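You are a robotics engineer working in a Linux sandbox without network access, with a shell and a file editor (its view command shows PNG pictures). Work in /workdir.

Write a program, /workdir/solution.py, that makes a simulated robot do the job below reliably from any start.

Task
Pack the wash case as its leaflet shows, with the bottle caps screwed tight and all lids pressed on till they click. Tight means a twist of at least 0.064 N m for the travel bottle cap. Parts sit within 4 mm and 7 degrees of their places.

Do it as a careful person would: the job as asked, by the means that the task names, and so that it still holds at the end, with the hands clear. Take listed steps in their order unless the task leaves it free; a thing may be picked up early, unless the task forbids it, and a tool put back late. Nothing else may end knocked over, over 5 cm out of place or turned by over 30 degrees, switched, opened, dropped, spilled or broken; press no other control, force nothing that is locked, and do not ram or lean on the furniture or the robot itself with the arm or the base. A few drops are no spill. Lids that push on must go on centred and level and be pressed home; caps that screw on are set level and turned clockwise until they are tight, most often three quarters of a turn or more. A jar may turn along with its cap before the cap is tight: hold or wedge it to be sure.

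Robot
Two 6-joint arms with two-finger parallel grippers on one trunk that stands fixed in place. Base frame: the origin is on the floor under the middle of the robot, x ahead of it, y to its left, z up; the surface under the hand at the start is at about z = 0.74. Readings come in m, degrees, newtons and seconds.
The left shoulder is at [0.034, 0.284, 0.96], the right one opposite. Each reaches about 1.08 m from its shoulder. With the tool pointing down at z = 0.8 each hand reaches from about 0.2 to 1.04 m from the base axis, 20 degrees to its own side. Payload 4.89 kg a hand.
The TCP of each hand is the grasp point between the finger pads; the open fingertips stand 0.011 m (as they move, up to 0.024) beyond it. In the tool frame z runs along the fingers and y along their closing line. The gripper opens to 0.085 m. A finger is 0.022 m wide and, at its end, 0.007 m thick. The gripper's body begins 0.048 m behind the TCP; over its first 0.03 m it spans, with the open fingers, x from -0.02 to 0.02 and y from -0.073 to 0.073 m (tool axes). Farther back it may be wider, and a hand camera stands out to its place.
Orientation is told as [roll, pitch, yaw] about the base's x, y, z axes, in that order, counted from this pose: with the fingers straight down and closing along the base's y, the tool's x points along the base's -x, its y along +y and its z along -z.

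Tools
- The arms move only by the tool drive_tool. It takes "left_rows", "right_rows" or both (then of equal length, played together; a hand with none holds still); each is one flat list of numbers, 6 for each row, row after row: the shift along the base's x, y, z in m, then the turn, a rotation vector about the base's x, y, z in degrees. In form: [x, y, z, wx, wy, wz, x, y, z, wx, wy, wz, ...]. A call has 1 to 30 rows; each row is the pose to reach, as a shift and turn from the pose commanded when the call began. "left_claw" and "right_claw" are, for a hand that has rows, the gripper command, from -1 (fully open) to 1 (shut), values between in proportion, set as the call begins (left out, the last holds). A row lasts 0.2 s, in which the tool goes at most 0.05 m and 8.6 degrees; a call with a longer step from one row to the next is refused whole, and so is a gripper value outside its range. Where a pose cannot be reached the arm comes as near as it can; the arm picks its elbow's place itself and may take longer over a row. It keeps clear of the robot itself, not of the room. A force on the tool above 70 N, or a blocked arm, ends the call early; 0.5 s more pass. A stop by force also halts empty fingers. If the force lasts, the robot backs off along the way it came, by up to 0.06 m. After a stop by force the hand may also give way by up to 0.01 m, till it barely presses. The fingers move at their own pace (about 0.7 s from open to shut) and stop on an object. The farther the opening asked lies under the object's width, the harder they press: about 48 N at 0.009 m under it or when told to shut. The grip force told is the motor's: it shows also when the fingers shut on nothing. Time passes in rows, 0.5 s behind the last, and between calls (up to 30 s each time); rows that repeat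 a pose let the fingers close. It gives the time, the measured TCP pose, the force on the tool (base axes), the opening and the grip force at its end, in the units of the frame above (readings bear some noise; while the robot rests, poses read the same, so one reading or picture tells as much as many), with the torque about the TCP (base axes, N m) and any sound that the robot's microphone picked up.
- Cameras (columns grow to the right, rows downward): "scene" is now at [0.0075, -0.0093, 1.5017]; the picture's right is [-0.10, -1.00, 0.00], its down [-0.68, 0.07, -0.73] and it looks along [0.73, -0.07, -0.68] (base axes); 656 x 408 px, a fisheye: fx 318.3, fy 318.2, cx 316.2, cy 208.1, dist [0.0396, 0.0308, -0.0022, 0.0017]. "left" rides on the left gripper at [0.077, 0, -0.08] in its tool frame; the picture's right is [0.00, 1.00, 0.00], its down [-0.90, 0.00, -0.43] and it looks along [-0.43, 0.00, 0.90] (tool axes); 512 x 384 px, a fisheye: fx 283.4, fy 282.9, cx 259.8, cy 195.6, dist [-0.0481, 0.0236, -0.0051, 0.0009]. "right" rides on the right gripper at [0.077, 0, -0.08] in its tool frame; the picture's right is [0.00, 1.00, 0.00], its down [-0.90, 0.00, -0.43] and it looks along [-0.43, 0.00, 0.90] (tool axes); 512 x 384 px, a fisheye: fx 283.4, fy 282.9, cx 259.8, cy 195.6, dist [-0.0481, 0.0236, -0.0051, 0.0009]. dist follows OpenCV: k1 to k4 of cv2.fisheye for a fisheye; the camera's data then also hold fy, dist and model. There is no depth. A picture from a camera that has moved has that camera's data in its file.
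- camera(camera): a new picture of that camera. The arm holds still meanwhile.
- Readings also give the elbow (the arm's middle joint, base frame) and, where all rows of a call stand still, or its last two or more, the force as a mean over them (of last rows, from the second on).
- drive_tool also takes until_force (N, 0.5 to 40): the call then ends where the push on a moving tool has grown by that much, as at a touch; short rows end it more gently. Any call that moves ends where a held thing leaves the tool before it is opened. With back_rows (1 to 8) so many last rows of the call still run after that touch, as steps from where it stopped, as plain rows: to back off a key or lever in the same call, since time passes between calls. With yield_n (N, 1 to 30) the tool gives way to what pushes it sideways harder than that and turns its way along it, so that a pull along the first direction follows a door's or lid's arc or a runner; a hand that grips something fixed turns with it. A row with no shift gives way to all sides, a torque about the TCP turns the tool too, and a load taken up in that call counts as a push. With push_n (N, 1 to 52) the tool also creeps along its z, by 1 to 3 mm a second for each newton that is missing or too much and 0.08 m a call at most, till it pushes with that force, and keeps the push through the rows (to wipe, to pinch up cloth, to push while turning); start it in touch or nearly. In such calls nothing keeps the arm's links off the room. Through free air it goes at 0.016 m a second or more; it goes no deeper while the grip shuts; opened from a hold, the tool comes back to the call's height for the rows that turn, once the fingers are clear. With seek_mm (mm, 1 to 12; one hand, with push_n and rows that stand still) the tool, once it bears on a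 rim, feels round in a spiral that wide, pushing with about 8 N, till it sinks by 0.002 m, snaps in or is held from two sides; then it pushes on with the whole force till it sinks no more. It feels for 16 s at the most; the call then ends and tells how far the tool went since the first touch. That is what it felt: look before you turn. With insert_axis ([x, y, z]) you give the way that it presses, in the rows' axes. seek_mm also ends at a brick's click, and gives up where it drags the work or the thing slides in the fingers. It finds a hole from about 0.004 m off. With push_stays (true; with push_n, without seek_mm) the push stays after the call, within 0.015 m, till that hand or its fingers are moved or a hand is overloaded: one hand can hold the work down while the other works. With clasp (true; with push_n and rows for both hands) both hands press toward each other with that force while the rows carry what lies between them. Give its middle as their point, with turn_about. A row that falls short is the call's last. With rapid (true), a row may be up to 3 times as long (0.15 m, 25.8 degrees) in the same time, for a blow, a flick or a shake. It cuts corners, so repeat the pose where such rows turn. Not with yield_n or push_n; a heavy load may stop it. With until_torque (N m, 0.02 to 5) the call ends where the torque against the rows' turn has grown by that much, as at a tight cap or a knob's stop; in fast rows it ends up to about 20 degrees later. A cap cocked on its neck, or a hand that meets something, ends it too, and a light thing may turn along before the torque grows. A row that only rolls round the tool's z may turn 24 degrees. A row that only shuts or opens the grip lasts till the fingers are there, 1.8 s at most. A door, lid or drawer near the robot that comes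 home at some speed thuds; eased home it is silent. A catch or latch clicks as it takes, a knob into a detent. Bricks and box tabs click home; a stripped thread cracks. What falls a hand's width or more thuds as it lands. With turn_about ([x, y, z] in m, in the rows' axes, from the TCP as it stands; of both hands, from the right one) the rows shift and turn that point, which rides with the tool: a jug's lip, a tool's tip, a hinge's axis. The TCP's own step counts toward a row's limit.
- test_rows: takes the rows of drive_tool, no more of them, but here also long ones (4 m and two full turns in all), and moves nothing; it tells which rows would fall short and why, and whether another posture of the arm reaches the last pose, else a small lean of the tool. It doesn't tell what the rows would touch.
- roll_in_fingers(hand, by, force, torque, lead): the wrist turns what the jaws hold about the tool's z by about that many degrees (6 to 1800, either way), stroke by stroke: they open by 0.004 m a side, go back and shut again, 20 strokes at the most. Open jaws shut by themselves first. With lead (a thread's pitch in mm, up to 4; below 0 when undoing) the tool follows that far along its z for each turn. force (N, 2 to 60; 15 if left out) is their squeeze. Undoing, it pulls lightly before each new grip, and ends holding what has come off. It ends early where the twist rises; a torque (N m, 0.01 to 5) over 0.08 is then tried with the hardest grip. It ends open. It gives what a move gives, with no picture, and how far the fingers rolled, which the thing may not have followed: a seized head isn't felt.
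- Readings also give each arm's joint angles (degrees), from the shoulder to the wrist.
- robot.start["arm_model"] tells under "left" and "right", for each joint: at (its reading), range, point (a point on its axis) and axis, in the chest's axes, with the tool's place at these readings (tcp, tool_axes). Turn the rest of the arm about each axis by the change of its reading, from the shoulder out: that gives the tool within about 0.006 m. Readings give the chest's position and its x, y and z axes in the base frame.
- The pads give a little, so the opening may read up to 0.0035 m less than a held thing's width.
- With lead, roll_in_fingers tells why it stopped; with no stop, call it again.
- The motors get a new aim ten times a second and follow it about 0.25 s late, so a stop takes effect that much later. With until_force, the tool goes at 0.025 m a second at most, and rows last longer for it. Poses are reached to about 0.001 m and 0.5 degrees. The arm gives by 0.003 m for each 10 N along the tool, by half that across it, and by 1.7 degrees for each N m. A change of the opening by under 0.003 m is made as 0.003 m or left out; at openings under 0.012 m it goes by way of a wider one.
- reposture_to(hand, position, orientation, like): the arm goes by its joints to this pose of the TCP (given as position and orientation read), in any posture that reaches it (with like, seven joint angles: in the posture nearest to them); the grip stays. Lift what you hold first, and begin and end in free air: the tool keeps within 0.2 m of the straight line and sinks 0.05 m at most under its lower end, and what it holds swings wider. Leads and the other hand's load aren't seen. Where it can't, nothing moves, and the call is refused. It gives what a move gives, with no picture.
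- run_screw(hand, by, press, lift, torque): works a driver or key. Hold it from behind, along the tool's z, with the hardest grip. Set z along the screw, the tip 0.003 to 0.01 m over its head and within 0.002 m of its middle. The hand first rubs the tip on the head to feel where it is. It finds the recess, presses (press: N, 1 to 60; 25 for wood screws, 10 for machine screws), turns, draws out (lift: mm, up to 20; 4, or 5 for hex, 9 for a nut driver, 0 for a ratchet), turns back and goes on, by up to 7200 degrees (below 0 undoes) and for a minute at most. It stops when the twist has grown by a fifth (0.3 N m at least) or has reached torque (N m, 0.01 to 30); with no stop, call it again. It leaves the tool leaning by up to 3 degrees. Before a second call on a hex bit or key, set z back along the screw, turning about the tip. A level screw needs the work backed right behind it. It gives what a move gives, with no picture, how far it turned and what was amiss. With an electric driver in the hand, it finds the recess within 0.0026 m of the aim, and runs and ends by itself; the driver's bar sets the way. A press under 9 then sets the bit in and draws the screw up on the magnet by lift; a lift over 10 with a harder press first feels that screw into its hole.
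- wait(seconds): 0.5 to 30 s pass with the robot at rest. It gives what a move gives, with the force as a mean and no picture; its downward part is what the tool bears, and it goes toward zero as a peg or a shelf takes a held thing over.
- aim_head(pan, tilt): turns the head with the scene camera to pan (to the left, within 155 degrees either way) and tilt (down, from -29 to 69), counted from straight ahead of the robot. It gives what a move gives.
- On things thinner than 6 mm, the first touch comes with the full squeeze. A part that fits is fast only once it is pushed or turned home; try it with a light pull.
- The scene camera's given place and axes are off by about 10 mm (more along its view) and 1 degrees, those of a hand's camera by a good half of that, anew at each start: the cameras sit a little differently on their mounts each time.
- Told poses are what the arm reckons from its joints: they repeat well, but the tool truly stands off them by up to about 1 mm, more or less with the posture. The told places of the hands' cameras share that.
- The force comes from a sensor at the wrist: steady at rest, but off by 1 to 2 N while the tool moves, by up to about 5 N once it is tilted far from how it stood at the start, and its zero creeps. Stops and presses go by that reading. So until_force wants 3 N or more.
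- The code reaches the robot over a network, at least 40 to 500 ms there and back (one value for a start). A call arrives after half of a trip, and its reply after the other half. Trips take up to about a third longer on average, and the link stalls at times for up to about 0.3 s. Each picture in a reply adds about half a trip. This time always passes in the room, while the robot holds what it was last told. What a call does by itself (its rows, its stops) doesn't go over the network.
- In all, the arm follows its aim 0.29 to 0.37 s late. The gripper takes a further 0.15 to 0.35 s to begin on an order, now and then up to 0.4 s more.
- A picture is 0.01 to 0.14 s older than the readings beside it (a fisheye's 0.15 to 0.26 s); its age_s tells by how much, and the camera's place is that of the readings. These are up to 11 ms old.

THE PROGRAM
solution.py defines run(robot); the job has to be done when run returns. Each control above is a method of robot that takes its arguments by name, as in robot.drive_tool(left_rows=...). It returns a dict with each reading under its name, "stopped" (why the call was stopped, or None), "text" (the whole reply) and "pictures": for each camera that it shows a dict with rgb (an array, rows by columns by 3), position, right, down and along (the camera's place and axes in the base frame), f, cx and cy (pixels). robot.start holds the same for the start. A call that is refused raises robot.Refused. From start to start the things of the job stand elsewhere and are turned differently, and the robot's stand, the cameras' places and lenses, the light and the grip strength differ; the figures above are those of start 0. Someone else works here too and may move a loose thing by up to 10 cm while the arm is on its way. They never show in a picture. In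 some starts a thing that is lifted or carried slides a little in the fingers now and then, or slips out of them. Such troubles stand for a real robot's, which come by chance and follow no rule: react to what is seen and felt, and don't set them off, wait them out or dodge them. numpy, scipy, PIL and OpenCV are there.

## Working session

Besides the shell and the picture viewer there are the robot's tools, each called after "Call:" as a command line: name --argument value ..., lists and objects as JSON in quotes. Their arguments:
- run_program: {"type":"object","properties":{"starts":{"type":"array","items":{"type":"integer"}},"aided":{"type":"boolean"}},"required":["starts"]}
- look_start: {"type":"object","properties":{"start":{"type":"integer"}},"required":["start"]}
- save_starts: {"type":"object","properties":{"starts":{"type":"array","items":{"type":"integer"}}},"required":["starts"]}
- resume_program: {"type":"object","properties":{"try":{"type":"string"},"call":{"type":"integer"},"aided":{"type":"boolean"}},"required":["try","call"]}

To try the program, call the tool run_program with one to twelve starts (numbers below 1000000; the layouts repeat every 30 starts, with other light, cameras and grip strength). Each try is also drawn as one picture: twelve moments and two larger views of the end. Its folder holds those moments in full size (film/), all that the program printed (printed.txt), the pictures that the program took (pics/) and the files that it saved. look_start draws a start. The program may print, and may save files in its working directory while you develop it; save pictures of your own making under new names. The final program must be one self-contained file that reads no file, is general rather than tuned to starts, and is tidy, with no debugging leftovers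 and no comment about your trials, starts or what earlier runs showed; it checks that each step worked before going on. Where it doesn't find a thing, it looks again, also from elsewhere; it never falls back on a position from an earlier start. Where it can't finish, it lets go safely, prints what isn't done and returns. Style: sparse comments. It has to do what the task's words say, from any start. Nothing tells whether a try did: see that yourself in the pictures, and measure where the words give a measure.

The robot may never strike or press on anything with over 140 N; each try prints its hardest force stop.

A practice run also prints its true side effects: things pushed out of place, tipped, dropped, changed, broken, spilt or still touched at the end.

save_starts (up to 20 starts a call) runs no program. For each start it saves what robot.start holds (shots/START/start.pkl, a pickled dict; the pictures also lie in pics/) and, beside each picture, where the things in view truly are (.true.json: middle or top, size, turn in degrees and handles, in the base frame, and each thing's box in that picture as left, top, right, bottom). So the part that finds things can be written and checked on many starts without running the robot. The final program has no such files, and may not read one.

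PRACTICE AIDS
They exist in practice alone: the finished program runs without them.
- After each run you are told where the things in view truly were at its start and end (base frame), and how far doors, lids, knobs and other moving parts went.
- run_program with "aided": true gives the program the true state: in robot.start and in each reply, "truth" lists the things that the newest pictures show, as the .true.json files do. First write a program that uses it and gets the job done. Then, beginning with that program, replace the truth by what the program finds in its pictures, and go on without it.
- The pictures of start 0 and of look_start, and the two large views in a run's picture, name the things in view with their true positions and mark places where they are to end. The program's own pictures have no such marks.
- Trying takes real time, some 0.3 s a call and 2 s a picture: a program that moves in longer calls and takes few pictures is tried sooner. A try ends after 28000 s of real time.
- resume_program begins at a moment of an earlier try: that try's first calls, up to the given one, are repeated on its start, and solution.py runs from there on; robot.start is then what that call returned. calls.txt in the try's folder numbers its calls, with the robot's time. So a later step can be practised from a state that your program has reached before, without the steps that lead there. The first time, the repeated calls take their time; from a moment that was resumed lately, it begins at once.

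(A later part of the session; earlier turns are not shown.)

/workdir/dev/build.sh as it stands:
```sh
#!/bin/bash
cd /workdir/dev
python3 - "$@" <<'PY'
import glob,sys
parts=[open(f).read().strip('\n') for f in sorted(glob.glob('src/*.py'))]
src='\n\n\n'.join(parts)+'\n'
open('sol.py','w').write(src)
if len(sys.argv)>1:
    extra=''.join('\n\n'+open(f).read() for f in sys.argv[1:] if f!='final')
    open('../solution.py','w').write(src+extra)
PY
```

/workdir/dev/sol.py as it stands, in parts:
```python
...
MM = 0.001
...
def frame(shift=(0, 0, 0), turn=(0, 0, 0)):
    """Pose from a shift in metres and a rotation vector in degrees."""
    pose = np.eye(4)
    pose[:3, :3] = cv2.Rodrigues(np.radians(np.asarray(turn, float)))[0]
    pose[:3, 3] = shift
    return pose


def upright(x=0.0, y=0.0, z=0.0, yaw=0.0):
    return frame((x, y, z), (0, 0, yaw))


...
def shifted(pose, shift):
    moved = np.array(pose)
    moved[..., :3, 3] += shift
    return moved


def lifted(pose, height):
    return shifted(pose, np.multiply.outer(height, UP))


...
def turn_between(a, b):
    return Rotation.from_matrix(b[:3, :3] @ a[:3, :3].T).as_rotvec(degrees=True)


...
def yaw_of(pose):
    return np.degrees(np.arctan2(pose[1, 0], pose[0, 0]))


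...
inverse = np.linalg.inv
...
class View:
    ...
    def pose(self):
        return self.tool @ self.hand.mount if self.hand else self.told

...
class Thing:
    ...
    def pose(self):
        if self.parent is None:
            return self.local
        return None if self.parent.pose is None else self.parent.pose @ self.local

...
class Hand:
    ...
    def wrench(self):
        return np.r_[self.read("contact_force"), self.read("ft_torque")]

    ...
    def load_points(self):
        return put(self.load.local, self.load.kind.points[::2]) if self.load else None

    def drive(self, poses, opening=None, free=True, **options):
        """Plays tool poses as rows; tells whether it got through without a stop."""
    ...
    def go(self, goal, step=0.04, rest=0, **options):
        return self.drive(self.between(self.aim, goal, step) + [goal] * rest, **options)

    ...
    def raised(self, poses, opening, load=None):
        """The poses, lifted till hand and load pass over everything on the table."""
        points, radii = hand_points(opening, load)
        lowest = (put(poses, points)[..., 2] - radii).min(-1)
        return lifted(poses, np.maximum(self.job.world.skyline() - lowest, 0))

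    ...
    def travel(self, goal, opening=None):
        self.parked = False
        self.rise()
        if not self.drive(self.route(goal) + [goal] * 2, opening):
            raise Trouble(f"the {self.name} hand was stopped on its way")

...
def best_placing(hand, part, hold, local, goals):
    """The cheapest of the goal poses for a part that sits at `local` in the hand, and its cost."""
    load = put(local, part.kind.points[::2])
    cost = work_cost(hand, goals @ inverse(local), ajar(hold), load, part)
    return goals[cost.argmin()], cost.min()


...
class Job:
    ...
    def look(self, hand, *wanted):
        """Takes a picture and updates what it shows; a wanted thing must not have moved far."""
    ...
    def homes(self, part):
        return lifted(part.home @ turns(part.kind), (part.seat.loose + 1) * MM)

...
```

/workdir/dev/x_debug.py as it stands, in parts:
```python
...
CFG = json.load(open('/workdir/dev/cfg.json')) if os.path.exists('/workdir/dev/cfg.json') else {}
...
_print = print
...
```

```bash
cd /workdir/dev; ls; cat ed.py lg.sh; ls ../runs | tail -20; ./lg.sh 022_start3 447 570 'errs' | cut -c1-260 | head -120
```

```text
b1.pkl
b1.py
b2.py
b3.py
b4.py
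ba.py
build.sh
cam.py
carries.pkl
cfg.json
col0.py
conf.py
data.py
e1.py
e10.py
e11.py
e12.py
e2.py
e3.py
e4.py
e5.py
e6.py
e7.py
e8.py
e9.py
ed.py
fake.py
held.py
hist.py
ins.py
k0left.npy
kin.py
leaf.py
lg.sh
lib0.py
lib1.py
mont.py
reach.py
scat.py
show.py
slides.py
sol.py
src
survey.pkl
t1.py
t10.py
t11.py
t2.py
t3.py
t4.py
t5.py
t6.py
t7.py
t8.py
t9.py
t_table.py
tables.pkl
tones.pkl
viz.py
x_debug.py
x_e1.py
x_survey.py
def sub(p,*pairs):
    p='/workdir/dev/src/'+p if '/' not in p else p
    s=open(p).read()
    for a,b in pairs:
        assert s.count(a)==1,(p,a,s.count(a));s=s.replace(a,b)
    open(p,'w').write(s)
def between(p,a,b,new):
    p='/workdir/dev/src/'+p if '/' not in p else p
    s=open(p).read();assert s.count(a)==1,(a,s.count(a));i=s.index(a);j=s.index(b,i+1) if b else len(s)
    open(p,'w').write(s[:i]+new+s[j:])
#!/bin/bash
# lg.sh RUN FROM TO : compact log between call numbers
d=$(ls -d /workdir/runs/$1 /workdir/runs/$1* 2>/dev/null| head -1)
awk -v a=$2 -v b=$3 '{n=substr($0,2,4)+0; if(n>=a&&n<=b)print}' $d/log.txt | grep -v 'picture \|== find' | sed 's/stopped in row \([0-9]*\) ([a-z]* hand): \(.\{22\}\).*/STOP\1 \2/; s/push_n=/P/; s/t_claw=/c/; s/_force=/uf/; s/torque=/ut/; s/  */ /g; s/\[ /[/g; s/ \]/]/g; s/^\[\([0-9]*\) [0-9.]*\]/\1/' | grep -v "${4:-zzzz}" | cut -c1-200
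016_start2
016_start3
016_start4
016_start5
016_start6
016_start7
016_start8
016_start9
017_start0
018_start0
019_start0
020_start1
020_start2
020_start3
020_start4
020_start6
020_start7
020_start8
020_start9
022_start3
447 fit wash case give6 100/103=0.93 move [0.2 -0.16 0.] [0. 0. -0.1]
447 fit soap give0.7 74/90=0.78 move [0.99 -0.49 0.] [0. 0. -0.33]
447 ######## pack soap dish lid cpu 27
447 == pick soap dish lid right Hold(width=80, tips=10, yaw=90, aside=19, cost=0.6333333333333333) angles [-90. 12. 0.] cost 5.2
448 r n11 d[-156.95 -307.37 -4.07] w[0.64 12.43 -39.37] c-1 -> p [639. -398.3 880.9] o [-0.1 12. -22.9] F [1.1 -0.5 -0.7] T [0.09, 0.19, -0.05] g85.3/0 
450 r n1 d[3.07 4.38 0.] w[0.03 -0.01 -0.82] -> p [642.3 -393.8 881.1] o [-0.1 12. -23.4] F [1. -2. -0.8] T [0.31, 0.18, -0.1] g85.3/0 
451 r n21 d[-0.07 -0.06 -92.44] w[0.03 -0.01 -0.06] uf7 -> p [641.7 -394. 788.9] o [-0.1 12. -23.4] F [1. -1.6 -0.1] T [0.24, 0.14, -0.09] g85.3/0 
453 r n1 d[1.31 -0.51 0.] w[0.03 -0.01 0.21] -> p [643.4 -394.8 788.7] o [-0.1 12. -23.4] F [0.1 -1.5 -0.3] T [0.24, 0.02, -0.07] g85.3/0 
454 r n7 d[-0.04 0.09 -23.69] w[0.03 -0.01 0.02] uf7 -> p [643.4 -394.5 765.1] o [-0.1 12. -23.4] F [0.9 -1.6 -0.1] T [0.24, 0.12, -0.08] g85.3/0 
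455 r n5 d[0. 0. 0.] w[0. 0. 0.] c-0.694 -> p [643.4 -394.5 765.5] o [-0.1 12. -23.4] F [1.2 -1.1 0.3] T [0.16, 0.14, -0.05] g80.1/42 
456 fit soap dish lid give1.0 42/75=0.53 move [0.15 -0.07 0.] [0. 0. -0.2]
456 == place right
457 r n7 d[0. 0. 128.47] w[0. 0. 0.01] -> p [643. -394.4 893.7] o [-0.1 12. -23.4] F [-0.1 -1.7 -2.] T [0.28, 0.06, -0.1] g80.1/42 
458 r n11 d[150.93 303.29 -0.06] w[-0.05 0. 40.04] -> p [794. -91.2 893.5] o [0.2 12. 16.7] F [0.3 -1.3 -1.3] T [0.19, 0.08, -0.07] g80.1/42 
459 fit wash case give6 79/80=0.93 move [-0.02 0.22 0.] [0. 0. 0.14]
460 r n1 d[-15.75 -4.63 0.] w[-0.08 -0.03 0.17] -> p [778.4 -95.9 893.3] o [0.2 11.9 16.7] F [0.5 -1.4 -1.3] T [0.18, 0.12, -0.09] g80.1/42 
461 r n7 d[-0.01 0.02 -58.94] w[-0.09 0. 0.04] -> p [778.2 -96.1 834.5] o [0.2 11.9 16.7] F [0.6 -1.2 -1.5] T [0.18, 0.14, -0.08] g80.1/42 
462 fit wash case give6 72/74=0.91 move [0.16 -0.06 0.] [0. 0. 0.03]
462 fit soap dish give0.7 7/9=0.50 move [0.06 0.22 0.] [0. 0. -0.02]
463 r n7 d[0.24 0.01 -20.] w[-0.09 0. 0.08] uf6 -> p [778.2 -96. 814.2] o [-0.1 12.1 17.] F [0.4 -1.7 -0.3] T [0.25, 0.06, -0.09] g80.1/42 
464 r n2 d[0.1 0.03 -1.41] w[0.01 -0.03 -0.05] -> p [778.2 -95.9 813.1] o [-0.1 12.1 17.] F [1. -1.3 -1.1] T [0.19, 0.16, -0.1] g80.1/42 
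465 r n8 d[0.1 0. -6.03] w[0.01 -0.03 -0.05] -> p [779.5 -95.7 810.] o [-0.1 11.6 17.] F [-0.2 -1.8 4.5] T [0.24, 0.03, -0.06] g80.1/42 
466 r n3 d[0. 0. 10.] w[-0. 0. 0.02] -> p [778.5 -95.9 817.] o [-0.1 12.1 17.] F [1. -1.5 -2.3] T [0.2, 0.22, -0.1] g80.1/42 
467 r n4 d[0.76 0.25 17.5] w[0.01 -0.03 -0.06] -> p [779.5 -95.8 834.4] o [-0.1 12.1 17.] F [-0.2 -1.1 -1.8] T [0.16, 0.03, -0.1] g80.1/42 
468 fit wash case give6 73/75=0.91 move [-0.07 0.07 0.] [0. 0. -0.06]
468 fit soap dish give0.7 8/11=0.50 move [0.15 -0. 0.] [0. 0. 0.03]
469 r n6 d[-0.19 0.15 -19.97] w[0.01 -0.03 -0.1] uf6 -> p [779.4 -95.6 815.] o [-0.1 12.1 17.] F [1. -1. -0.9] T [0.14, 0.17, -0.06] g80.1/42 
470 r n2 d[-0.07 0.02 -1.65] w[0.01 -0.03 -0.07] -> p [779.3 -95.8 812.7] o [-0.1 12.1 17.] F [0.7 -1.1 -0.4] T [0.18, 0.11, -0.07] g80.1/42 
471 r n7 d[-0.04 0.08 -5.91] w[0.01 -0.03 -0.07] -> p [780.2 -95.2 810.] o [-0.1 11.6 16.5] F [-1.2 -1.7 4.3] T [0.23, -0.09, -0.05] g80.1/42 
472 r n3 d[0. 0. 10.] w[-0. 0. 0.02] -> p [779.2 -95.4 816.8] o [-0.1 12.1 16.5] F [0. -1.9 -1.7] T [0.27, 0.05, -0.1] g80.1/42 
473 r n4 d[-0.51 0.71 17.56] w[0.01 -0.03 0.07] -> p [779.4 -94.1 834.8] o [-0.1 12.1 16.5] F [0.3 -1.1 -1.9] T [0.15, 0.1, -0.08] g80.1/41 
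474 fit wash case give6 74/76=0.91 move [-0.05 0.03 0.] [0. 0. 0.03]
474 fit soap dish give0.7 5/11=0.31 move [0.05 0.24 0.] [0. 0. -0.05]
475 r n7 d[-0.23 -0.19 -20.09] w[0.01 -0.03 0.12] uf6 -> p [778.8 -94.9 814.3] o [-0.3 11.7 16.9] F [0.8 -1.9 -1.] T [0.27, 0.13, -0.1] g80.1/42 
476 r n2 d[-0.04 0.04 -1.44] w[0.03 0.1 -0.04] -> p [778.7 -95.1 813.2] o [-0.3 11.7 16.9] F [0.2 -1.4 -1.1] T [0.19, 0.06, -0.08] g80.1/42 
477 r n8 d[-0.01 0.1 -6.06] w[0.03 0.1 -0.04] -> p [779.2 -94.8 810.3] o [-0.2 11.8 16.5] F [0.3 -1.5 5.4] T [0.18, 0.12, -0.06] g80.1/41 
478 r n3 d[0. 0. 10.] w[-0. 0. 0.02] -> p [778.3 -94.7 816.7] o [-0.2 12.1 16.5] F [0.6 -1.1 -1.6] T [0.17, 0.14, -0.11] g80.1/42 
479 r n4 d[0.36 -1.77 17.59] w[0.04 -0.02 0.07] -> p [779. -96.2 834.7] o [-0.1 12. 16.8] F [0.7 -1.9 -2.2] T [0.26, 0.18, -0.09] g80.1/42 
480 fit wash case give6 72/75=0.90 move [-0.12 0.37 0.] [0. 0. -0.05]
480 fit soap dish give0.7 5/11=0.31 move [-0.26 0.39 0.] [0. 0. -0.11]
481 r n7 d[-0.21 0.31 -20.06] w[-0. 0. -0.05] uf6 -> p [779.2 -96.4 814.2] o [-0.1 12. 16.8] F [1. -1.2 -1.1] T [0.16, 0.17, -0.07] g80.1/42 
482 r n2 d[-0.14 0.08 -1.41] w[-0. -0. -0.01] -> p [779.1 -96.3 813.3] o [-0.1 12. 16.8] F [0.7 -1.8 -1.5] T [0.23, 0.14, -0.06] g80.1/42 
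483 r n8 d[-0.11 0.05 -6.09] w[-0. 0. -0.01] -> p [778.5 -96.1 810.2] o [-0.1 11.6 16.8] F [-0.5 -2.4 5.1] T [0.32, -0.04, -0.07] g80.1/42 
484 r n3 d[0. 0. 10.] w[-0. 0. 0.02] -> p [778.7 -96. 816.8] o [-0.1 12. 16.8] F [0.6 -1.5 -1.9] T [0.23, 0.13, -0.08] g80.1/42 
485 r n4 d[0.7 0.66 17.56] w[0. -0. -0.64] -> p [779.3 -95.7 834.6] o [-0.1 12. 16.3] F [-0.1 -1.2 -1.4] T [0.14, 0.03, -0.08] g80.1/42 
486 fit wash case give6 72/75=0.90 move [-0.04 -0.35 0.] [0. 0. 0.01]
486 fit soap dish give0.7 6/11=0.38 move [-0.32 0.43 0.] [0. 0. -0.14]
487 r n7 d[0.01 -0.27 -20.03] w[-0. 0. -0.04] uf6 -> p [779.3 -95.7 814.8] o [-0.1 12. 16.3] F [1.4 -1.1 -1.4] T [0.14, 0.24, -0.09] g80.1/42 
488 r n2 d[0.03 -0.02 -1.59] w[-0. -0. -0.04] -> p [779.5 -95.4 812.8] o [-0.1 12. 16.3] F [1.1 -1.6 -1.3] T [0.22, 0.19, -0.09] g80.1/42 
489 r n7 d[-0.03 -0.11 -5.94] w[0. 0. -0.04] -> p [779.6 -95.4 809.7] o [-0.1 11.5 15.9] F [0. -1.9 4.] T [0.29, 0.0, -0.03] g80.1/42 
490 r n3 d[0. 0. 10.] w[-0. 0. 0.02] -> p [779.9 -95.3 816.9] o [-0.1 11.9 15.8] F [0.6 -2.1 -1.7] T [0.31, 0.14, -0.12] g80.1/42 
491 r n4 d[0.22 -0.54 17.53] w[-0.01 0.03 1.32] -> p [779.6 -96.4 834.6] o [-0.1 11.9 17.2] F [0.9 -1.6 -1.9] T [0.26, 0.18, -0.11] g80.1/42 
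492 fit wash case give6 73/75=0.91 move [0.15 -0.24 0.] [0. 0. 0.02]
492 fit soap dish give0.7 6/11=0.38 move [0.23 -0.07 0.] [0. 0. 0.07]
493 r n7 d[0.22 -0.19 -20.03] w[-0.01 0.03 0.08] uf6 -> p [780. -96.2 814.6] o [-0.1 11.9 17.2] F [0.5 -1.7 -1.] T [0.26, 0.11, -0.09] g80.1/42 
494 r n2 d[-0.02 -0.07 -1.53] w[-0.01 0.03 0.06] -> p [779.9 -96.3 813.5] o [-0.1 11.9 17.2] F [0.9 -1.6 -0.7] T [0.25, 0.14, -0.08] g80.1/42 
495 r n8 d[0.01 -0.04 -6.15] w[-0.01 0.03 0.06] -> p [780.2 -96.1 810.] o [-0.1 11.5 17.7] F [-0.4 -1.3 4.5] T [0.17, -0.09, -0.06] g80.1/42 
496 r n3 d[0. 0. 10.] w[-0. 0. 0.02] -> p [779.8 -96.7 816.7] o [-0.1 12. 17.7] F [0.8 -1.2 -2.] T [0.18, 0.17, -0.09] g80.1/42 
497 r n4 d[0.48 -0.22 17.59] w[0. -0. -0.72] -> p [780.7 -96.5 834.4] o [-0.1 11.9 16.9] F [0.8 -1.6 -1.3] T [0.24, 0.15, -0.09] g80.1/42 
498 fit wash case give6 73/76=0.90 move [0.03 0.35 0.] [0. 0. -0.]
498 fit soap dish give0.7 6/11=0.38 move [-0.06 0.27 0.] [0. 0. -0.03]
499 r n6 d[-0.07 0.28 -19.97] w[-0.01 0.03 -0.03] uf6 -> p [780.1 -96.8 815.] o [-0.1 11.9 16.9] F [1.2 -1.4 -1.5] T [0.19, 0.22, -0.08] g80.1/42 
500 r n2 d[0.09 0.13 -1.65] w[-0.01 0.03 -0.03] -> p [780.1 -96.7 812.9] o [-0.1 11.9 16.9] F [0. -1.7 -1.3] T [0.24, 0.02, -0.08] g80.1/42 
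501 r n7 d[0.09 0.1 -5.97] w[-0.01 0.03 -0.03] -> p [780.5 -96.6 810.3] o [0.1 11.8 17.] F [-0.6 -1.8 4.7] T [0.27, 0.18, -0.05] g80.1/42 
502 r n3 d[0. 0. 10.] w[-0. 0. 0.02] -> p [780.5 -96.7 816.9] o [-0.1 11.9 16.9] F [0.6 -1.4 -1.5] T [0.19, 0.11, -0.1] g80.1/42 
503 r n4 d[-0.39 0.49 17.53] w[-0.01 0.03 -1.27] -> p [779.7 -95.4 834.6] o [0.1 12.3 15.5] F [1.1 -1.5 -1.7] T [0.22, 0.19, -0.09] g80.1/42 
504 fit wash case give6 75/77=0.91 move [0.26 -0.16 0.] [0. 0. -0.1]
504 fit soap dish give0.7 6/10=0.40 move [-0. 0.22 0.] [0. 0. -0.01]
505 r n7 d[0.25 -0.28 -20.03] w[-0.03 -0.1 -0.06] uf6 -> p [780.2 -95.8 814.3] o [-0.1 11.9 15.5] F [1.2 -1.5 -1.2] T [0.21, 0.2, -0.08] g80.1/42 
506 r n2 d[-0. -0.09 -1.44] w[-0.01 0.03 -0.01] -> p [780. -95.8 813.2] o [-0.1 11.9 15.5] F [1.2 -1.8 -1.2] T [0.27, 0.2, -0.08] g80.1/42 
507 r n8 d[0.06 -0.09 -6.06] w[-0.01 0.03 -0.01] -> p [780.4 -96. 810.] o [0.1 11.6 15.6] F [0.3 -0.5 4.1] T [0.3, 0.06, -0.03] g80.1/42 
508 r n3 d[0. 0. 10.] w[-0. 0. 0.02] -> p [780.4 -96.2 817.2] o [-0.1 12. 15.5] F [0.8 -1. -1.6] T [0.15, 0.15, -0.09] g80.1/42 
508 == set_down right 
509 r n4 d[0. 0. 76.44] w[-0. 0. 0.02] -> p [780.2 -96.1 893.] o [-0.1 12. 15.5] F [1.2 -1.1 -1.4] T [0.16, 0.22, -0.09] g80.1/42 
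510 r n15 d[-104.31 23.43 0.15] w[-0. -0. -105.39] -> p [675.6 -72.3 893.5] o [-0.2 12.1 -89.8] F [1.2 -1.1 -0.6] T [0.21, 0.15, 0.01] g80.1/42 
511 fit wash case give6 96/101=0.91 move [-0.43 -0.21 0.] [0. 0. 0.06]
512 r n25 d[0.1 -0.11 -120.] w[-0.03 -0.03 -0.01] uf5 -> p [675.8 -72.9 773.8] o [-0.1 12.1 -89.8] F [0.7 -1.4 -0.2] T [0.21, 0.07, -0.01] g80.1/42 
513 r n10 d[0.04 0.07 -14.09] w[-0.03 -0. -0.02] uf5 -> p [676.2 -73.1 765.4] o [-0.2 12.1 -89.8] F [1.3 -0.9 1.6] T [0.09, 0.12, 0.02] g80.1/42 STOP9 the force on the tool 
514 r n5 d[0. 0. 0.] w[0. 0. 0.] c-0.988 -> p [676.1 -73.1 765.4] o [-0.2 12.1 -89.8] F [0.9 -0.9 1.1] T [0.1, 0.11, 0.02] g85.3/0 
515 r n8 d[0. 0. 115.85] w[0. 0. 0.] -> p [676.3 -73.1 880.8] o [-0.2 12.1 -89.8] F [1.2 -1.5 0.3] T [0.23, 0.16, -0.01] g85.3/0 
516 fit wash case give6 95/99=0.91 move [-0.1 -0.33 0.] [0. 0. 0.01]
516 PRINT the soap dish lid does not go in; trying again
516 == pick soap dish lid right Hold(width=80, tips=10, yaw=90, aside=-19, cost=0.6333333333333333) angles [90. 12. 0.] cost 5.2
517 r n20 d[-0.25 -34.64 -0.03] w[0.24 -0.17 163.42] c-1 -> p [676. -107.7 881.3] o [-0.1 11.8 73.4] F [1.3 -0.1 -1.4] T [0.0, 0.2, -0.08] g85.3/0 
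518 r n4 d[-0.03 -3.46 -0.02] w[0.01 0.02 16.34] c-1 -> p [675.8 -110.8 880.9] o [0. 12. 89.9] F [0.6 -0.3 -1.2] T [0.02, 0.08, -0.06] g85.3/0 
519 fit wash case give6 96/96=0.95 move [0.22 0.07 0.] [0. 0. -0.03]
520 r n1 d[-0.06 2.76 0.] w[-0. 0. -0.37] -> p [676. -107.9 881.2] o [0. 12. 89.4] F [0.8 -1.5 -1.9] T [0.16, 0.13, -0.06] g85.3/0 
521 r n21 d[-0.04 -0.13 -92.47] w[0. -0. 0.06] uf7 -> p [675.8 -107.9 788.4] o [0. 12. 89.3] F [0.6 -0.9 -1.4] T [0.11, 0.08, -0.05] g85.3/0 
522 fit wash case give6 35/37=0.83 move [0.09 -0.37 0.] [0. 0. -0.18]
523 r n1 d[-0.41 -0.66 0.] w[-0. 0. 0.71] -> p [675.6 -109. 788.6] o [0. 12. 90.4] F [-0.3 -0.5 -0.8] T [0.06, -0.05, -0.02] g85.3/0 
524 r n7 d[-0.05 0.04 -23.56] w[0. 0. -0.06] uf7 -> p [675.3 -109. 765.2] o [0. 12. 90.4] F [1. -1. -1.2] T [0.13, 0.16, -0.06] g85.3/0 
525 r n5 d[0. 0. 0.] w[0. 0. 0.] c-0.694 -> p [675.3 -109. 765.6] o [0. 12. 90.] F [1.1 -0.8 -1.5] T [0.1, 0.17, -0.05] g80.1/42 
526 fit soap dish lid give1.0 61/75=0.76 move [-0.26 0.25 0.] [-0. 0. -0.07]
526 == place right
527 r n7 d[0. 0. 128.54] w[-0. -0. 0.] -> p [675.5 -109. 893.5] o [0. 12. 90.] F [0.8 -0.5 -1.7] T [0.04, 0.1, -0.06] g80.1/42 
528 r n11 d[118.81 17.62 0.03] w[0. -0. -73.76] -> p [794.1 -91.5 893.6] o [0.3 11.7 16.5] F [1. -1.7 -2.3] T [0.23, 0.21, -0.11] g80.1/42 
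529 fit wash case give6 80/81=0.93 move [0.14 -0.27 0.] [0. 0. 0.08]
530 r n1 d[-15.68 -4.96 0.] w[-0.11 0.06 0.08] -> p [777.8 -96.6 893.1] o [-0.2 11.9 16.4] F [1.2 -1.1 -1.7] T [0.19, 0.24, -0.1] g80.1/42 
531 r n7 d[0.21 0.08 -58.85] w[0.05 0.05 0.02] -> p [778.6 -96.3 835.] o [-0.2 12. 16.4] F [0.5 -1.5 -1.8] T [0.22, 0.12, -0.08] g80.1/42 
532 fit wash case give6 73/76=0.90 move [-0.45 0.11 0.] [0. 0. -0.11]
532 fit soap dish give0.7 6/10=0.40 move [0.11 0.11 0.] [0. 0. 0.02]
533 r n7 d[-0.61 0.17 -20.12] w[0.06 0.02 -0.09] uf6 -> p [778.1 -96.2 814.8] o [-0.2 12. 16.4] F [1. -1.1 -1.3] T [0.14, 0.17, -0.08] g80.1/42 
534 r n2 d[-0.05 0.02 -1.56] w[0.06 0.02 -0.01] -> p [778. -96.1 813.2] o [0.2 12.1 16.5] F [-0.1 -1.1 -1.6] T [0.16, 0.05, -0.07] g80.1/42 
535 r n8 d[-0.02 -0.01 -6.03] w[-0.05 -0.05 -0.02] -> p [778. -95.9 810.] o [-0.1 11.7 16.4] F [-0.5 -1.4 3.7] T [0.11, -0.13, -0.11] g80.1/42 
536 r n3 d[0. 0. 10.] w[-0. 0. 0.] -> p [778. -95.9 817.] o [0.2 12.1 16.5] F [0.8 -1.7 -2.1] T [0.22, 0.16, -0.1] g80.1/42 
537 r n4 d[0.48 -0.57 17.53] w[-0.05 -0.05 -0.02] -> p [778.9 -97.1 834.7] o [0.2 12.2 16.5] F [0.5 -1.4 -2.4] T [0.2, 0.13, -0.11] g80.1/42 
538 fit wash case give6 73/75=0.91 move [0.21 0.18 0.] [0. 0. 0.03]
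538 fit soap dish give0.7 5/8=0.38 move [-0.13 0.3 0.] [0. 0. -0.1]
539 r n7 d[0.11 0.29 -20.03] w[-0.04 -0.07 0.02] uf6 -> p [778.7 -96.5 814.6] o [0.2 12.1 16.5] F [1. -1.7 -1.] T [0.23, 0.18, -0.12] g80.1/42 
540 r n2 d[-0.01 0. -1.5] w[-0.05 -0.05 -0.01] -> p [778.6 -96.6 813.] o [0.2 12.1 16.5] F [1. -1.5 -1.] T [0.21, 0.18, -0.12] g80.1/42 
541 r n7 d[0.02 0.03 -5.97] w[-0.05 -0.05 -0.01] -> p [779. -96.5 810.5] o [0. 12.1 16.5] F [-0.7 -2. 5.3] T [0.2, 0.2, -0.07] g80.1/42 
542 r n3 d[0. 0. 10.] w[-0. 0. 0.] -> p [778.5 -96.3 817.] o [0. 12.1 16.5] F [0.7 -1.3 -1.5] T [0.17, 0.13, -0.08] g80.1/42 
543 r n4 d[-0.95 -0.31 17.53] w[0.01 -0.03 -0.02] -> p [778. -96.3 834.6] o [0. 12.1 16.5] F [1.1 -1.6 -2.3] T [0.23, 0.22, -0.12] g80.1/42 
544 fit wash case give6 72/75=0.90 move [-0.02 0.15 0.] [0. 0. 0.22]
544 fit soap dish give0.7 5/9=0.36 move [-0.33 0.31 0.] [0. 0. -0.14]
545 r n7 d[0.13 -0.1 -20.] w[0.01 -0.03 0.2] uf6 -> p [777.9 -96.7 814.7] o [0. 12.1 16.5] F [0.7 -0.4 -2.] T [0.07, 0.16, -0.07] g80.1/42 
546 r n2 d[0. -0. -1.53] w[0.01 -0.03 0.05] -> p [777.7 -96.9 813.1] o [0. 12.1 16.5] F [0.9 -0.6 -1.9] T [0.09, 0.17, -0.05] g80.1/42 
547 r n8 d[0.06 0.06 -6.] w[0.01 -0.03 0.05] -> p [778.2 -96.4 810.1] o [0.2 11.8 16.7] F [-0.5 -1.6 5.3] T [0.42, 0.2, -0.03] g80.1/42 
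548 r n3 d[0. 0. 10.] w[-0. 0. 0.] -> p [778. -96.7 817.2] o [-0.1 11.8 16.5] F [0.7 -1.4 -1.8] T [0.2, 0.13, -0.1] g80.1/42 
549 r n4 d[0.97 1.25 17.47] w[0.01 0.07 0.04] -> p [778.3 -95.5 834.9] o [-0.1 11.8 16.5] F [1.1 -1.3 -1.6] T [0.21, 0.18, -0.09] g80.1/42 
```

```bash
cd /workdir/dev; cat > x_seek.py <<'EOF'
def place_test(self, hand):
    part = hand.load; seat = part.seat
    goal, cost = best_placing(hand, part, part.hold, part.local, self.homes(part))
    turn = upright(yaw=yaw_of(inverse(part.home) @ goal))
    def tool_at(height, off=(0,0,0)):
        return lifted(shifted(part.home @ turn @ upright(yaw=off[2]), (off[0]*MM, off[1]*MM, 0)) @ inverse(part.local), height * MM)
    hand.travel(hand.raised(tool_at(0), hand.opening, hand.load_points()))
    self.look(hand, self.case)
    for off in CFG['offs']:
        hand.go(tool_at(seat.rim + 8, off), 0.012, rest=2)
        ok = hand.go(tool_at(seat.loose - 3, off), 0.0015, free=False, until_force=4)
        p0 = hand.pose; t0 = self.reading['time_s']
        hand.drive([hand.aim] * 3, free=False, push_n=CFG.get('push', 9), seek_mm=CFG.get('seek', 4), insert_axis=[0, 0, -1])
        txt = [l for l in self.reading['text'].splitlines() if not l.startswith(('left_', 'right_', 'time', 'chest', 'head'))]
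        _print(off, 'h0', round((p0[2,3] - tool_at(0)[2,3])*1e3,1), 'end', (hand.pose[:3,3] - tool_at(0)[:3,3])*1e3, np.round(turn_between(tool_at(0), hand.pose),1), 'dt', round(self.reading['time_s']-t0,1), 'F', hand.wrench[:3], self.reading['stopped'], ' '.join(txt)[:260])
        hand.aim = hand.pose
        hand.go(lifted(hand.aim, 0.03), 0.005, rest=1)
        self.look(hand, self.case)
    raise SystemExit
Job.place = place_test
_run2 = run
def run(robot):
    try: _run2(robot)
    except SystemExit: pass
EOF
echo '{"resume":"/workdir/runs/022_start3/state447.pkl","offs":[[0,0,0],[2,2,0],[-1,0,0],[4,-2,0],[1,0,1.5],[0,2,0]]}' > cfg.json; ./build.sh x_debug.py x_seek.py; ls ../runs/022_start3 | head -30
```

```text
calls.txt
end_truth.pkl
film
film.png
log.txt
pics
printed.txt
solution.py
state137.pkl
state181.pkl
state226.pkl
state251.pkl
state26.pkl
state273.pkl
state295.pkl
state324.pkl
state353.pkl
state425.pkl
state447.pkl
state50.pkl
state569.pkl
state72.pkl
state94.pkl
v
```

Call:
resume_program --try "022_start3" --call 447 --aided true

```text
start 3: the program ran to its end; ended at 1013 s after 42 calls; force stops 0; side effects: case soap lid is still touched; picture: runs/023_start3/film.png
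truly, at the start (base frame, m): wash case middle [0.809, -0.029, 0.757], turned -73.0 degrees; shampoo bottle middle [0.646, 0.126, 0.781], turned 119.0 degrees; shower gel bottle middle [0.73, 0.286, 0.781], turned 105.0 degrees; conditioner bottle middle [0.712, 0.207, 0.781], turned 98.0 degrees; day cream pot middle [0.647, 0.023, 0.754], turned 118.0 degrees; night cream pot middle [0.623, 0.194, 0.754], turned 80.0 degrees; toothbrush tube middle [0.997, 0.371, 0.789], turned -5.0 degrees; travel soap dish middle [0.626, -0.11, 0.749], turned -88.0 degrees; guest soap middle [0.696, -0.24, 0.752], turned -142.0 degrees; travel bottle cap middle [0.805, 0.38, 0.75], turned -39.0 degrees; travel bottle cap middle [0.825, 0.152, 0.75], turned -102.0 degrees; travel bottle cap middle [0.888, 0.148, 0.75], turned -163.0 degrees; cream pot lid middle [0.873, 0.248, 0.748], turned -118.0 degrees; cream pot lid middle [0.663, 0.398, 0.748], turned 160.0 degrees; soap dish lid middle [0.659, -0.402, 0.751], turned -114.0 degrees; wash case lid middle [0.941, -0.347, 0.797], turned 37.0 degrees
truly, at the end (base frame, m): wash case middle [0.812, -0.026, 0.757], turned -72.0 degrees; shampoo bottle middle [0.821, 0.054, 0.789], turned 48.0 degrees; shower gel bottle middle [0.837, 0.004, 0.789], turned 74.0 degrees; conditioner bottle middle [0.853, -0.046, 0.789], turned -144.0 degrees; day cream pot middle [0.761, 0.034, 0.779], turned 84.0 degrees; night cream pot middle [0.778, -0.017, 0.779], turned 143.0 degrees; toothbrush tube middle [0.868, -0.092, 0.794], turned -97.0 degrees; travel soap dish middle [0.8, -0.088, 0.775], turned -72.0 degrees; guest soap middle [0.8, -0.09, 0.783], turned 109.0 degrees; travel bottle cap middle [0.837, 0.004, 0.828], turned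 130.0 degrees; travel bottle cap middle [0.853, -0.046, 0.828], turned 172.0 degrees; travel bottle cap middle [0.821, 0.054, 0.828], turned -134.0 degrees; cream pot lid middle [0.761, 0.034, 0.795], turned -61.0 degrees; cream pot lid middle [0.778, -0.017, 0.795], turned 152.0 degrees; soap dish lid middle [0.799, -0.088, 0.82], turned -72.0 degrees; wash case lid middle [0.941, -0.347, 0.797], turned 37.0 degrees
[0, 0, 0] h0 7.2 end [-1.   -0.97  1.4 ] [ 1.7 -2.1 -0.2] dt 4.4 F [ 0.3 -1.5  1.9] stopped in row 3 (right hand): it sank and bears again, or is held from two sides; the commanded pose is now the measured one right joints allow a turn about the tool's z of: [170.0, -170.0] the right tool went since the first touch: [-0.001, -0.0011, -0.0053] stopped in row 3 (right hand): it sank and bears again, or is held from two sides; the commanded pose is now the measured one
[2, 2, 0] h0 7.8 end [1.86 1.13 7.5 ] [ 0.6 -0.  -0.7] dt 17.4 F [1.9 0.1 5.9] None right joints allow a turn about the tool's z of: [170.0, -170.0] the right tool went since the first touch: [0.0, -0.0004, 0.0]
[-1, 0, 0] h0 7.3 end [ 3.01 -0.19  1.11] [0.5 0.3 0.2] dt 9.4 F [ 0.3 -1.6  1.6] stopped in row 3 (right hand): it sank and bears again, or is held from two sides; the commanded pose is now the measured one right joints allow a turn about the tool's z of: [170.0, -170.0] the right tool went since the first touch: [0.0035, -0.001, -0.0058] stopped in row 3 (right hand): it sank and bears again, or is held from two sides; the commanded pose is now the measured one
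[4, -2, 0] h0 14.1 end [ 4.99 -1.28  7.71] [ 0.8  0.8 -0.1] dt 3.0 F [ 0.4 -0.8 -0.3] stopped in row 3 (right hand): it sank and bears again, or is held from two sides; the commanded pose is now the measured one right joints allow a turn about the tool's z of: [170.0, -170.0] the right tool went since the first touch: [0.0007, 0.0003, -0.0059] stopped in row 3 (right hand): it sank and bears again, or is held from two sides; the commanded pose is now the measured one
[1, 0, 1.5] h0 8.0 end [ 0.63 -1.47  7.61] [0.5 0.1 0.6] dt 17.4 F [1.6 0.  4.7] None right joints allow a turn about the tool's z of: [180.0, -170.0] the right tool went since the first touch: [-0.0004, -0.001, -0.0001]
[0, 2, 0] h0 7.5 end [ 4.18 -0.16  1.61] [ 0.2  0.5 -0.5] dt 14.0 F [ 0.7 -1.2  1.5] stopped in row 3 (right hand): it sank and bears again, or is held from two sides; the commanded pose is now the measured one right joints allow a turn about the tool's z of: [170.0, -170.0] the right tool went since the first touch: [0.0045, -0.0023, -0.0058] stopped in row 3 (right hand): it sank and bears again, or is held from two sides; the commanded pose is now the measured one
```

```bash
cd /workdir/dev; cat ins.py; python3 ins.py 019 020 022 2>&1 | tail -40; cat show.py
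```

```text
# summary of insertion tries per placing
import sys,re,glob
for d in sorted(sum((glob.glob(f'/workdir/runs/{r}*') for r in sys.argv[1:]),[])):
    out=[];cur=None
    for l in open(d+'/log.txt'):
        if '######## pack' in l:name=l.split('pack ')[1].split(' cpu')[0];cur=[name,int(l[1:5]),0,0];out.append(cur)
        if cur and 'probe' in l:cur[2]+=1
        if cur and re.search(r' n3 d\[ *-?0\. +-?0\. +10\.\]',l):cur[3]+=1
    print(d.split('/')[-1],' '.join(f"{n.replace(' bottle','').replace(' cream','')}@{c}:{k}" for n,c,p,k in out if k))
019_start0 
020_start1 shampoo@26:1 conditioner@72:12 soap dish lid@443:12 wash case lid@549:3
020_start2 soap dish lid@369:2
020_start3 toothbrush tube@205:72
020_start4 conditioner@64:12 soap dish@403:1 wash case lid@476:4
020_start6 day pot@233:1 soap dish lid@368:12
020_start7 night pot@246:2 wash case lid@407:3
020_start8 soap dish@327:13 wash case lid@487:15
020_start9 conditioner@64:8
022_start3 soap dish lid@447:12 wash case lid@569:1
from data import *
import copy,time
exec(open('/workdir/dev/x_debug.py').read().split('def tname')[1].split('def terr')[0].join(['def tname','']))
src=open('/workdir/dev/x_debug.py').read()
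exec(src[src.index('def restore'):src.index('def wrap_method')])
class R0:
    class Refused(Exception):pass
    def __init__(s,r):s.start=dict(r,pictures={k:dict(position=[0,0,0],right=[1,0,0],down=[0,1,0],along=[0,0,1]) for k in('left','right')})
NOM=frame((.077,0,-.08),(-20.0,-20.0,88.37))
_restore=restore
def restore(job,s):
    _restore(job,s)
    for h,d in zip(job.hands,s['hands']):
        if 'told_mount' not in d:h.mount=NOM@h.mount
def rundir(r):return sorted(glob.glob(f'/workdir/runs/{r}')+glob.glob(f'/workdir/runs/{r}_*'))[0]
def get(r,n):
    d=pickle.load(open(f'{rundir(r)}/v/{n:04d}.pkl','rb'));job=Job(R0(d['state']['reading']));restore(job,d['state'])
    h=[h for h in job.hands if h.name==d['hand']][0];v=View(d['pic'],h);v.truth=d['truth'];return job,h,v
def pics(r):return sorted(int(f[-8:-4]) for f in glob.glob(f'{rundir(r)}/v/*.pkl'))
def thing(job,name):return [t for t in job.world.things if t.name==name][0]
def overlay(r,n,s=1.25,labels=False,gain=1.3):
    job,h,v=get(r,n);img=cv2.resize(lab(v),None,fx=s,fy=s,interpolation=0) if labels else np.uint8(np.clip(big(v,s)*gain,0,255))
    for t in job.world.known():draw(img,v,t.kind,t.pose,(0,0,255) if t.parent is h else (0,255,0),s)
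    cv2.putText(img,f'{r} {n}',(4,14),0,.5,(0,255,255),1);return img
def save(ims,cols,name='m'):
    H=max(i.shape[0] for i in ims);W=max(i.shape[1] for i in ims);rows=(len(ims)+cols-1)//cols;o=np.zeros((H*rows,W*cols,3),np.uint8)
    for k,i in enumerate(ims):o[k//cols*H:k//cols*H+i.shape[0],k%cols*W:k%cols*W+i.shape[1]]=i
    cv2.imwrite(f'/workdir/pics/{name}.png',o)
if __name__=='__main__':
    ims=[];r=None
    for a in sys.argv[1:]:
        if 'start' in a:r=a
        else:ims.append(overlay(r,int(a.rstrip('L')),1.25 if len(sys.argv)<7 else .9,a.endswith('L')))
    save(ims,2 if len(ims)<5 else 3)
```

```bash
cd /workdir/dev; cat > x_corner.py <<'EOF'
def place_test(self, hand):
    part = hand.load; seat = part.seat
    goal, cost = best_placing(hand, part, part.hold, part.local, self.homes(part))
    turn = upright(yaw=yaw_of(inverse(part.home) @ goal))
    half = np.array(CFG['half']); cover = 1 if seat.fasten else -1
    def tool_at(height, off=(0,0,0), corner=(1,1), slant=0, out=0):
        c = np.r_[half * corner, 0] * MM
        slope = slant / (2 * half) * corner
        tip = frame(c + np.r_[np.multiply(corner, out * cover), height] * MM, np.degrees([-slope[1], slope[0], 0])) @ frame(-c)
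        return shifted(part.home @ turn @ upright(yaw=off[2]), (off[0]*MM, off[1]*MM, 0)) @ tip @ inverse(part.local)
    hand.travel(hand.raised(tool_at(0), hand.opening, hand.load_points()))
    self.look(hand, self.case)
    S, E, D, H = CFG['sedh']
    for off, corner in CFG['offs']:
        corner = np.array(corner)
        hand.go(tool_at(seat.rim + 8, off, corner, H, S), 0.012, rest=2)
        w0 = hand.wrench; res = []
        for goal in (tool_at(seat.rim - D, off, corner, H, S), tool_at(seat.rim - D, off, corner, H, -E), tool_at(seat.rim - D - 1, off, corner, 0, -E)):
            ok = hand.go(goal, 0.001, rest=2, free=False); res.append(np.round(hand.wrench - w0, 1)[:3].tolist())
        hand.go(tool_at(seat.loose - 3.5, off, corner, 0, -E + 0.4), 0.0015, rest=1, free=False, until_force=5)
        _print(off, corner, res, 'end', (hand.pose[:3,3] - tool_at(0)[:3,3])*1e3, np.round(turn_between(tool_at(0), hand.pose),1))
        hand.aim = hand.pose
        hand.go(lifted(hand.aim, 0.03), 0.005, rest=1)
        self.look(hand, self.case)
        _print('   case', np.round(self.case.pose[:2,3]*1e3,1), round(yaw_of(self.case.pose),1))
    raise SystemExit
Job.place = place_test
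_run2 = run
def run(robot):
    try: _run2(robot)
    except SystemExit: pass
EOF
echo '{"resume":"/workdir/runs/022_start3/state447.pkl","half":[37,25],"sedh":[2.5,1.5,2.5,4.5],"offs":[[[0,0,0],[1,1]],[[0,0,0],[-1,-1]],[[0,0,0],[-1,1]],[[0,0,0],[1,-1]],[[2,1,0],[1,1]],[[2,-1,1.5],[-1,-1]],[[3,0,-1.5],[1,-1]],[[1,1,1],[-1,1]]]}' > cfg.json; ./build.sh x_debug.py x_corner.py
```

```text
(no output)
```

Call:
resume_program --try "022_start3" --call 447 --aided true

```text
start 3: the program ran to its end; ended at 1023 s after 68 calls; force stops 0; side effects: case soap lid is still touched; picture: runs/024_start3/film.png
truly, at the start (base frame, m): wash case middle [0.809, -0.029, 0.757], turned -73.0 degrees; shampoo bottle middle [0.646, 0.126, 0.781], turned 119.0 degrees; shower gel bottle middle [0.73, 0.286, 0.781], turned 105.0 degrees; conditioner bottle middle [0.712, 0.207, 0.781], turned 98.0 degrees; day cream pot middle [0.647, 0.023, 0.754], turned 118.0 degrees; night cream pot middle [0.623, 0.194, 0.754], turned 80.0 degrees; toothbrush tube middle [0.997, 0.371, 0.789], turned -5.0 degrees; travel soap dish middle [0.626, -0.11, 0.749], turned -88.0 degrees; guest soap middle [0.696, -0.24, 0.752], turned -142.0 degrees; travel bottle cap middle [0.805, 0.38, 0.75], turned -39.0 degrees; travel bottle cap middle [0.825, 0.152, 0.75], turned -102.0 degrees; travel bottle cap middle [0.888, 0.148, 0.75], turned -163.0 degrees; cream pot lid middle [0.873, 0.248, 0.748], turned -118.0 degrees; cream pot lid middle [0.663, 0.398, 0.748], turned 160.0 degrees; soap dish lid middle [0.659, -0.402, 0.751], turned -114.0 degrees; wash case lid middle [0.941, -0.347, 0.797], turned 37.0 degrees
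truly, at the end (base frame, m): wash case middle [0.812, -0.03, 0.757], turned -73.0 degrees; shampoo bottle middle [0.822, 0.05, 0.789], turned 47.0 degrees; shower gel bottle middle [0.837, 0.0, 0.789], turned 74.0 degrees; conditioner bottle middle [0.852, -0.049, 0.789], turned -145.0 degrees; day cream pot middle [0.76, 0.031, 0.779], turned 84.0 degrees; night cream pot middle [0.777, -0.02, 0.779], turned 140.0 degrees; toothbrush tube middle [0.866, -0.096, 0.794], turned -98.0 degrees; travel soap dish middle [0.799, -0.09, 0.775], turned -73.0 degrees; guest soap middle [0.8, -0.09, 0.783], turned 108.0 degrees; travel bottle cap middle [0.837, 0.0, 0.828], turned 130.0 degrees; travel bottle cap middle [0.852, -0.049, 0.828], turned 172.0 degrees; travel bottle cap middle [0.822, 0.05, 0.828], turned -135.0 degrees; cream pot lid middle [0.76, 0.031, 0.795], turned -61.0 degrees; cream pot lid middle [0.777, -0.02, 0.795], turned 150.0 degrees; soap dish lid middle [0.799, -0.089, 0.82], turned -72.0 degrees; wash case lid middle [0.941, -0.347, 0.797], turned 37.0 degrees
[0, 0, 0] [1 1] [[0.3, 0.0, 0.7], [0.3, -0.1, 0.0], [-0.9, -1.2, 0.2]] end [ 2.25 -0.67  1.1 ] [ 0.  -0.1 -0.3]
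   case [810.9 -30.2] -73.5
[0, 0, 0] [-1 -1] [[-0.3, -0.1, 1.0], [1.2, -0.7, -0.4], [0.0, -0.4, 0.4]] end [-1.67  0.87  1.3 ] [-0.1  0.1 -0.1]
   case [810.  -30.4] -73.8
[0, 0, 0] [-1  1] [[-0.1, -1.6, -0.3], [-0.7, -1.5, -0.2], [-0.3, -1.1, -0.5]] end [1.2  1.74 1.1 ] [ 0.1 -0.3 -0.1]
   case [810.1 -30.4] -73.8
[0, 0, 0] [ 1 -1] [[-1.2, -0.5, 2.1], [0.2, 1.1, 0.1], [0.7, 0.5, 0.4]] end [-0.83 -1.46  1.4 ] [ 0.1 -0.1 -0.2]
   case [809.2 -30.8] -73.9
[2, 1, 0] [1 1] [[-0.6, -0.1, 0.5], [-2.0, -0.6, 0.1], [0.0, -0.7, 0.8]] end [3.84 0.08 1.4 ] [ 0.1 -0.2  0.2]
   case [810.9 -30.5] -73.1
[2, -1, 1.5] [-1 -1] [[0.6, 0.2, -0.2], [0.4, -0.4, -1.4], [1.7, -1.1, 7.1]] end [ 0.92 -0.02  7.1 ] [-0.1 -0.   1.7]
   case [810.9 -30.6] -73.2
[3, 0, -1.5] [ 1 -1] [[-1.2, -0.3, 1.9], [0.2, 3.0, 0.8], [-1.0, 1.9, 8.5]] end [ 2.53 -1.03  7.  ] [ 0.1 -0.2 -1.5]
   case [811.  -30.6] -73.3
[1, 1, 1] [-1  1] [[-1.5, 0.2, 1.3], [-2.2, -0.2, 0.1], [-0.8, 0.0, 0.1]] end [2.07 1.83 1.4 ] [0.  0.2 1.1]
   case [811.5 -29.8] -72.8
```

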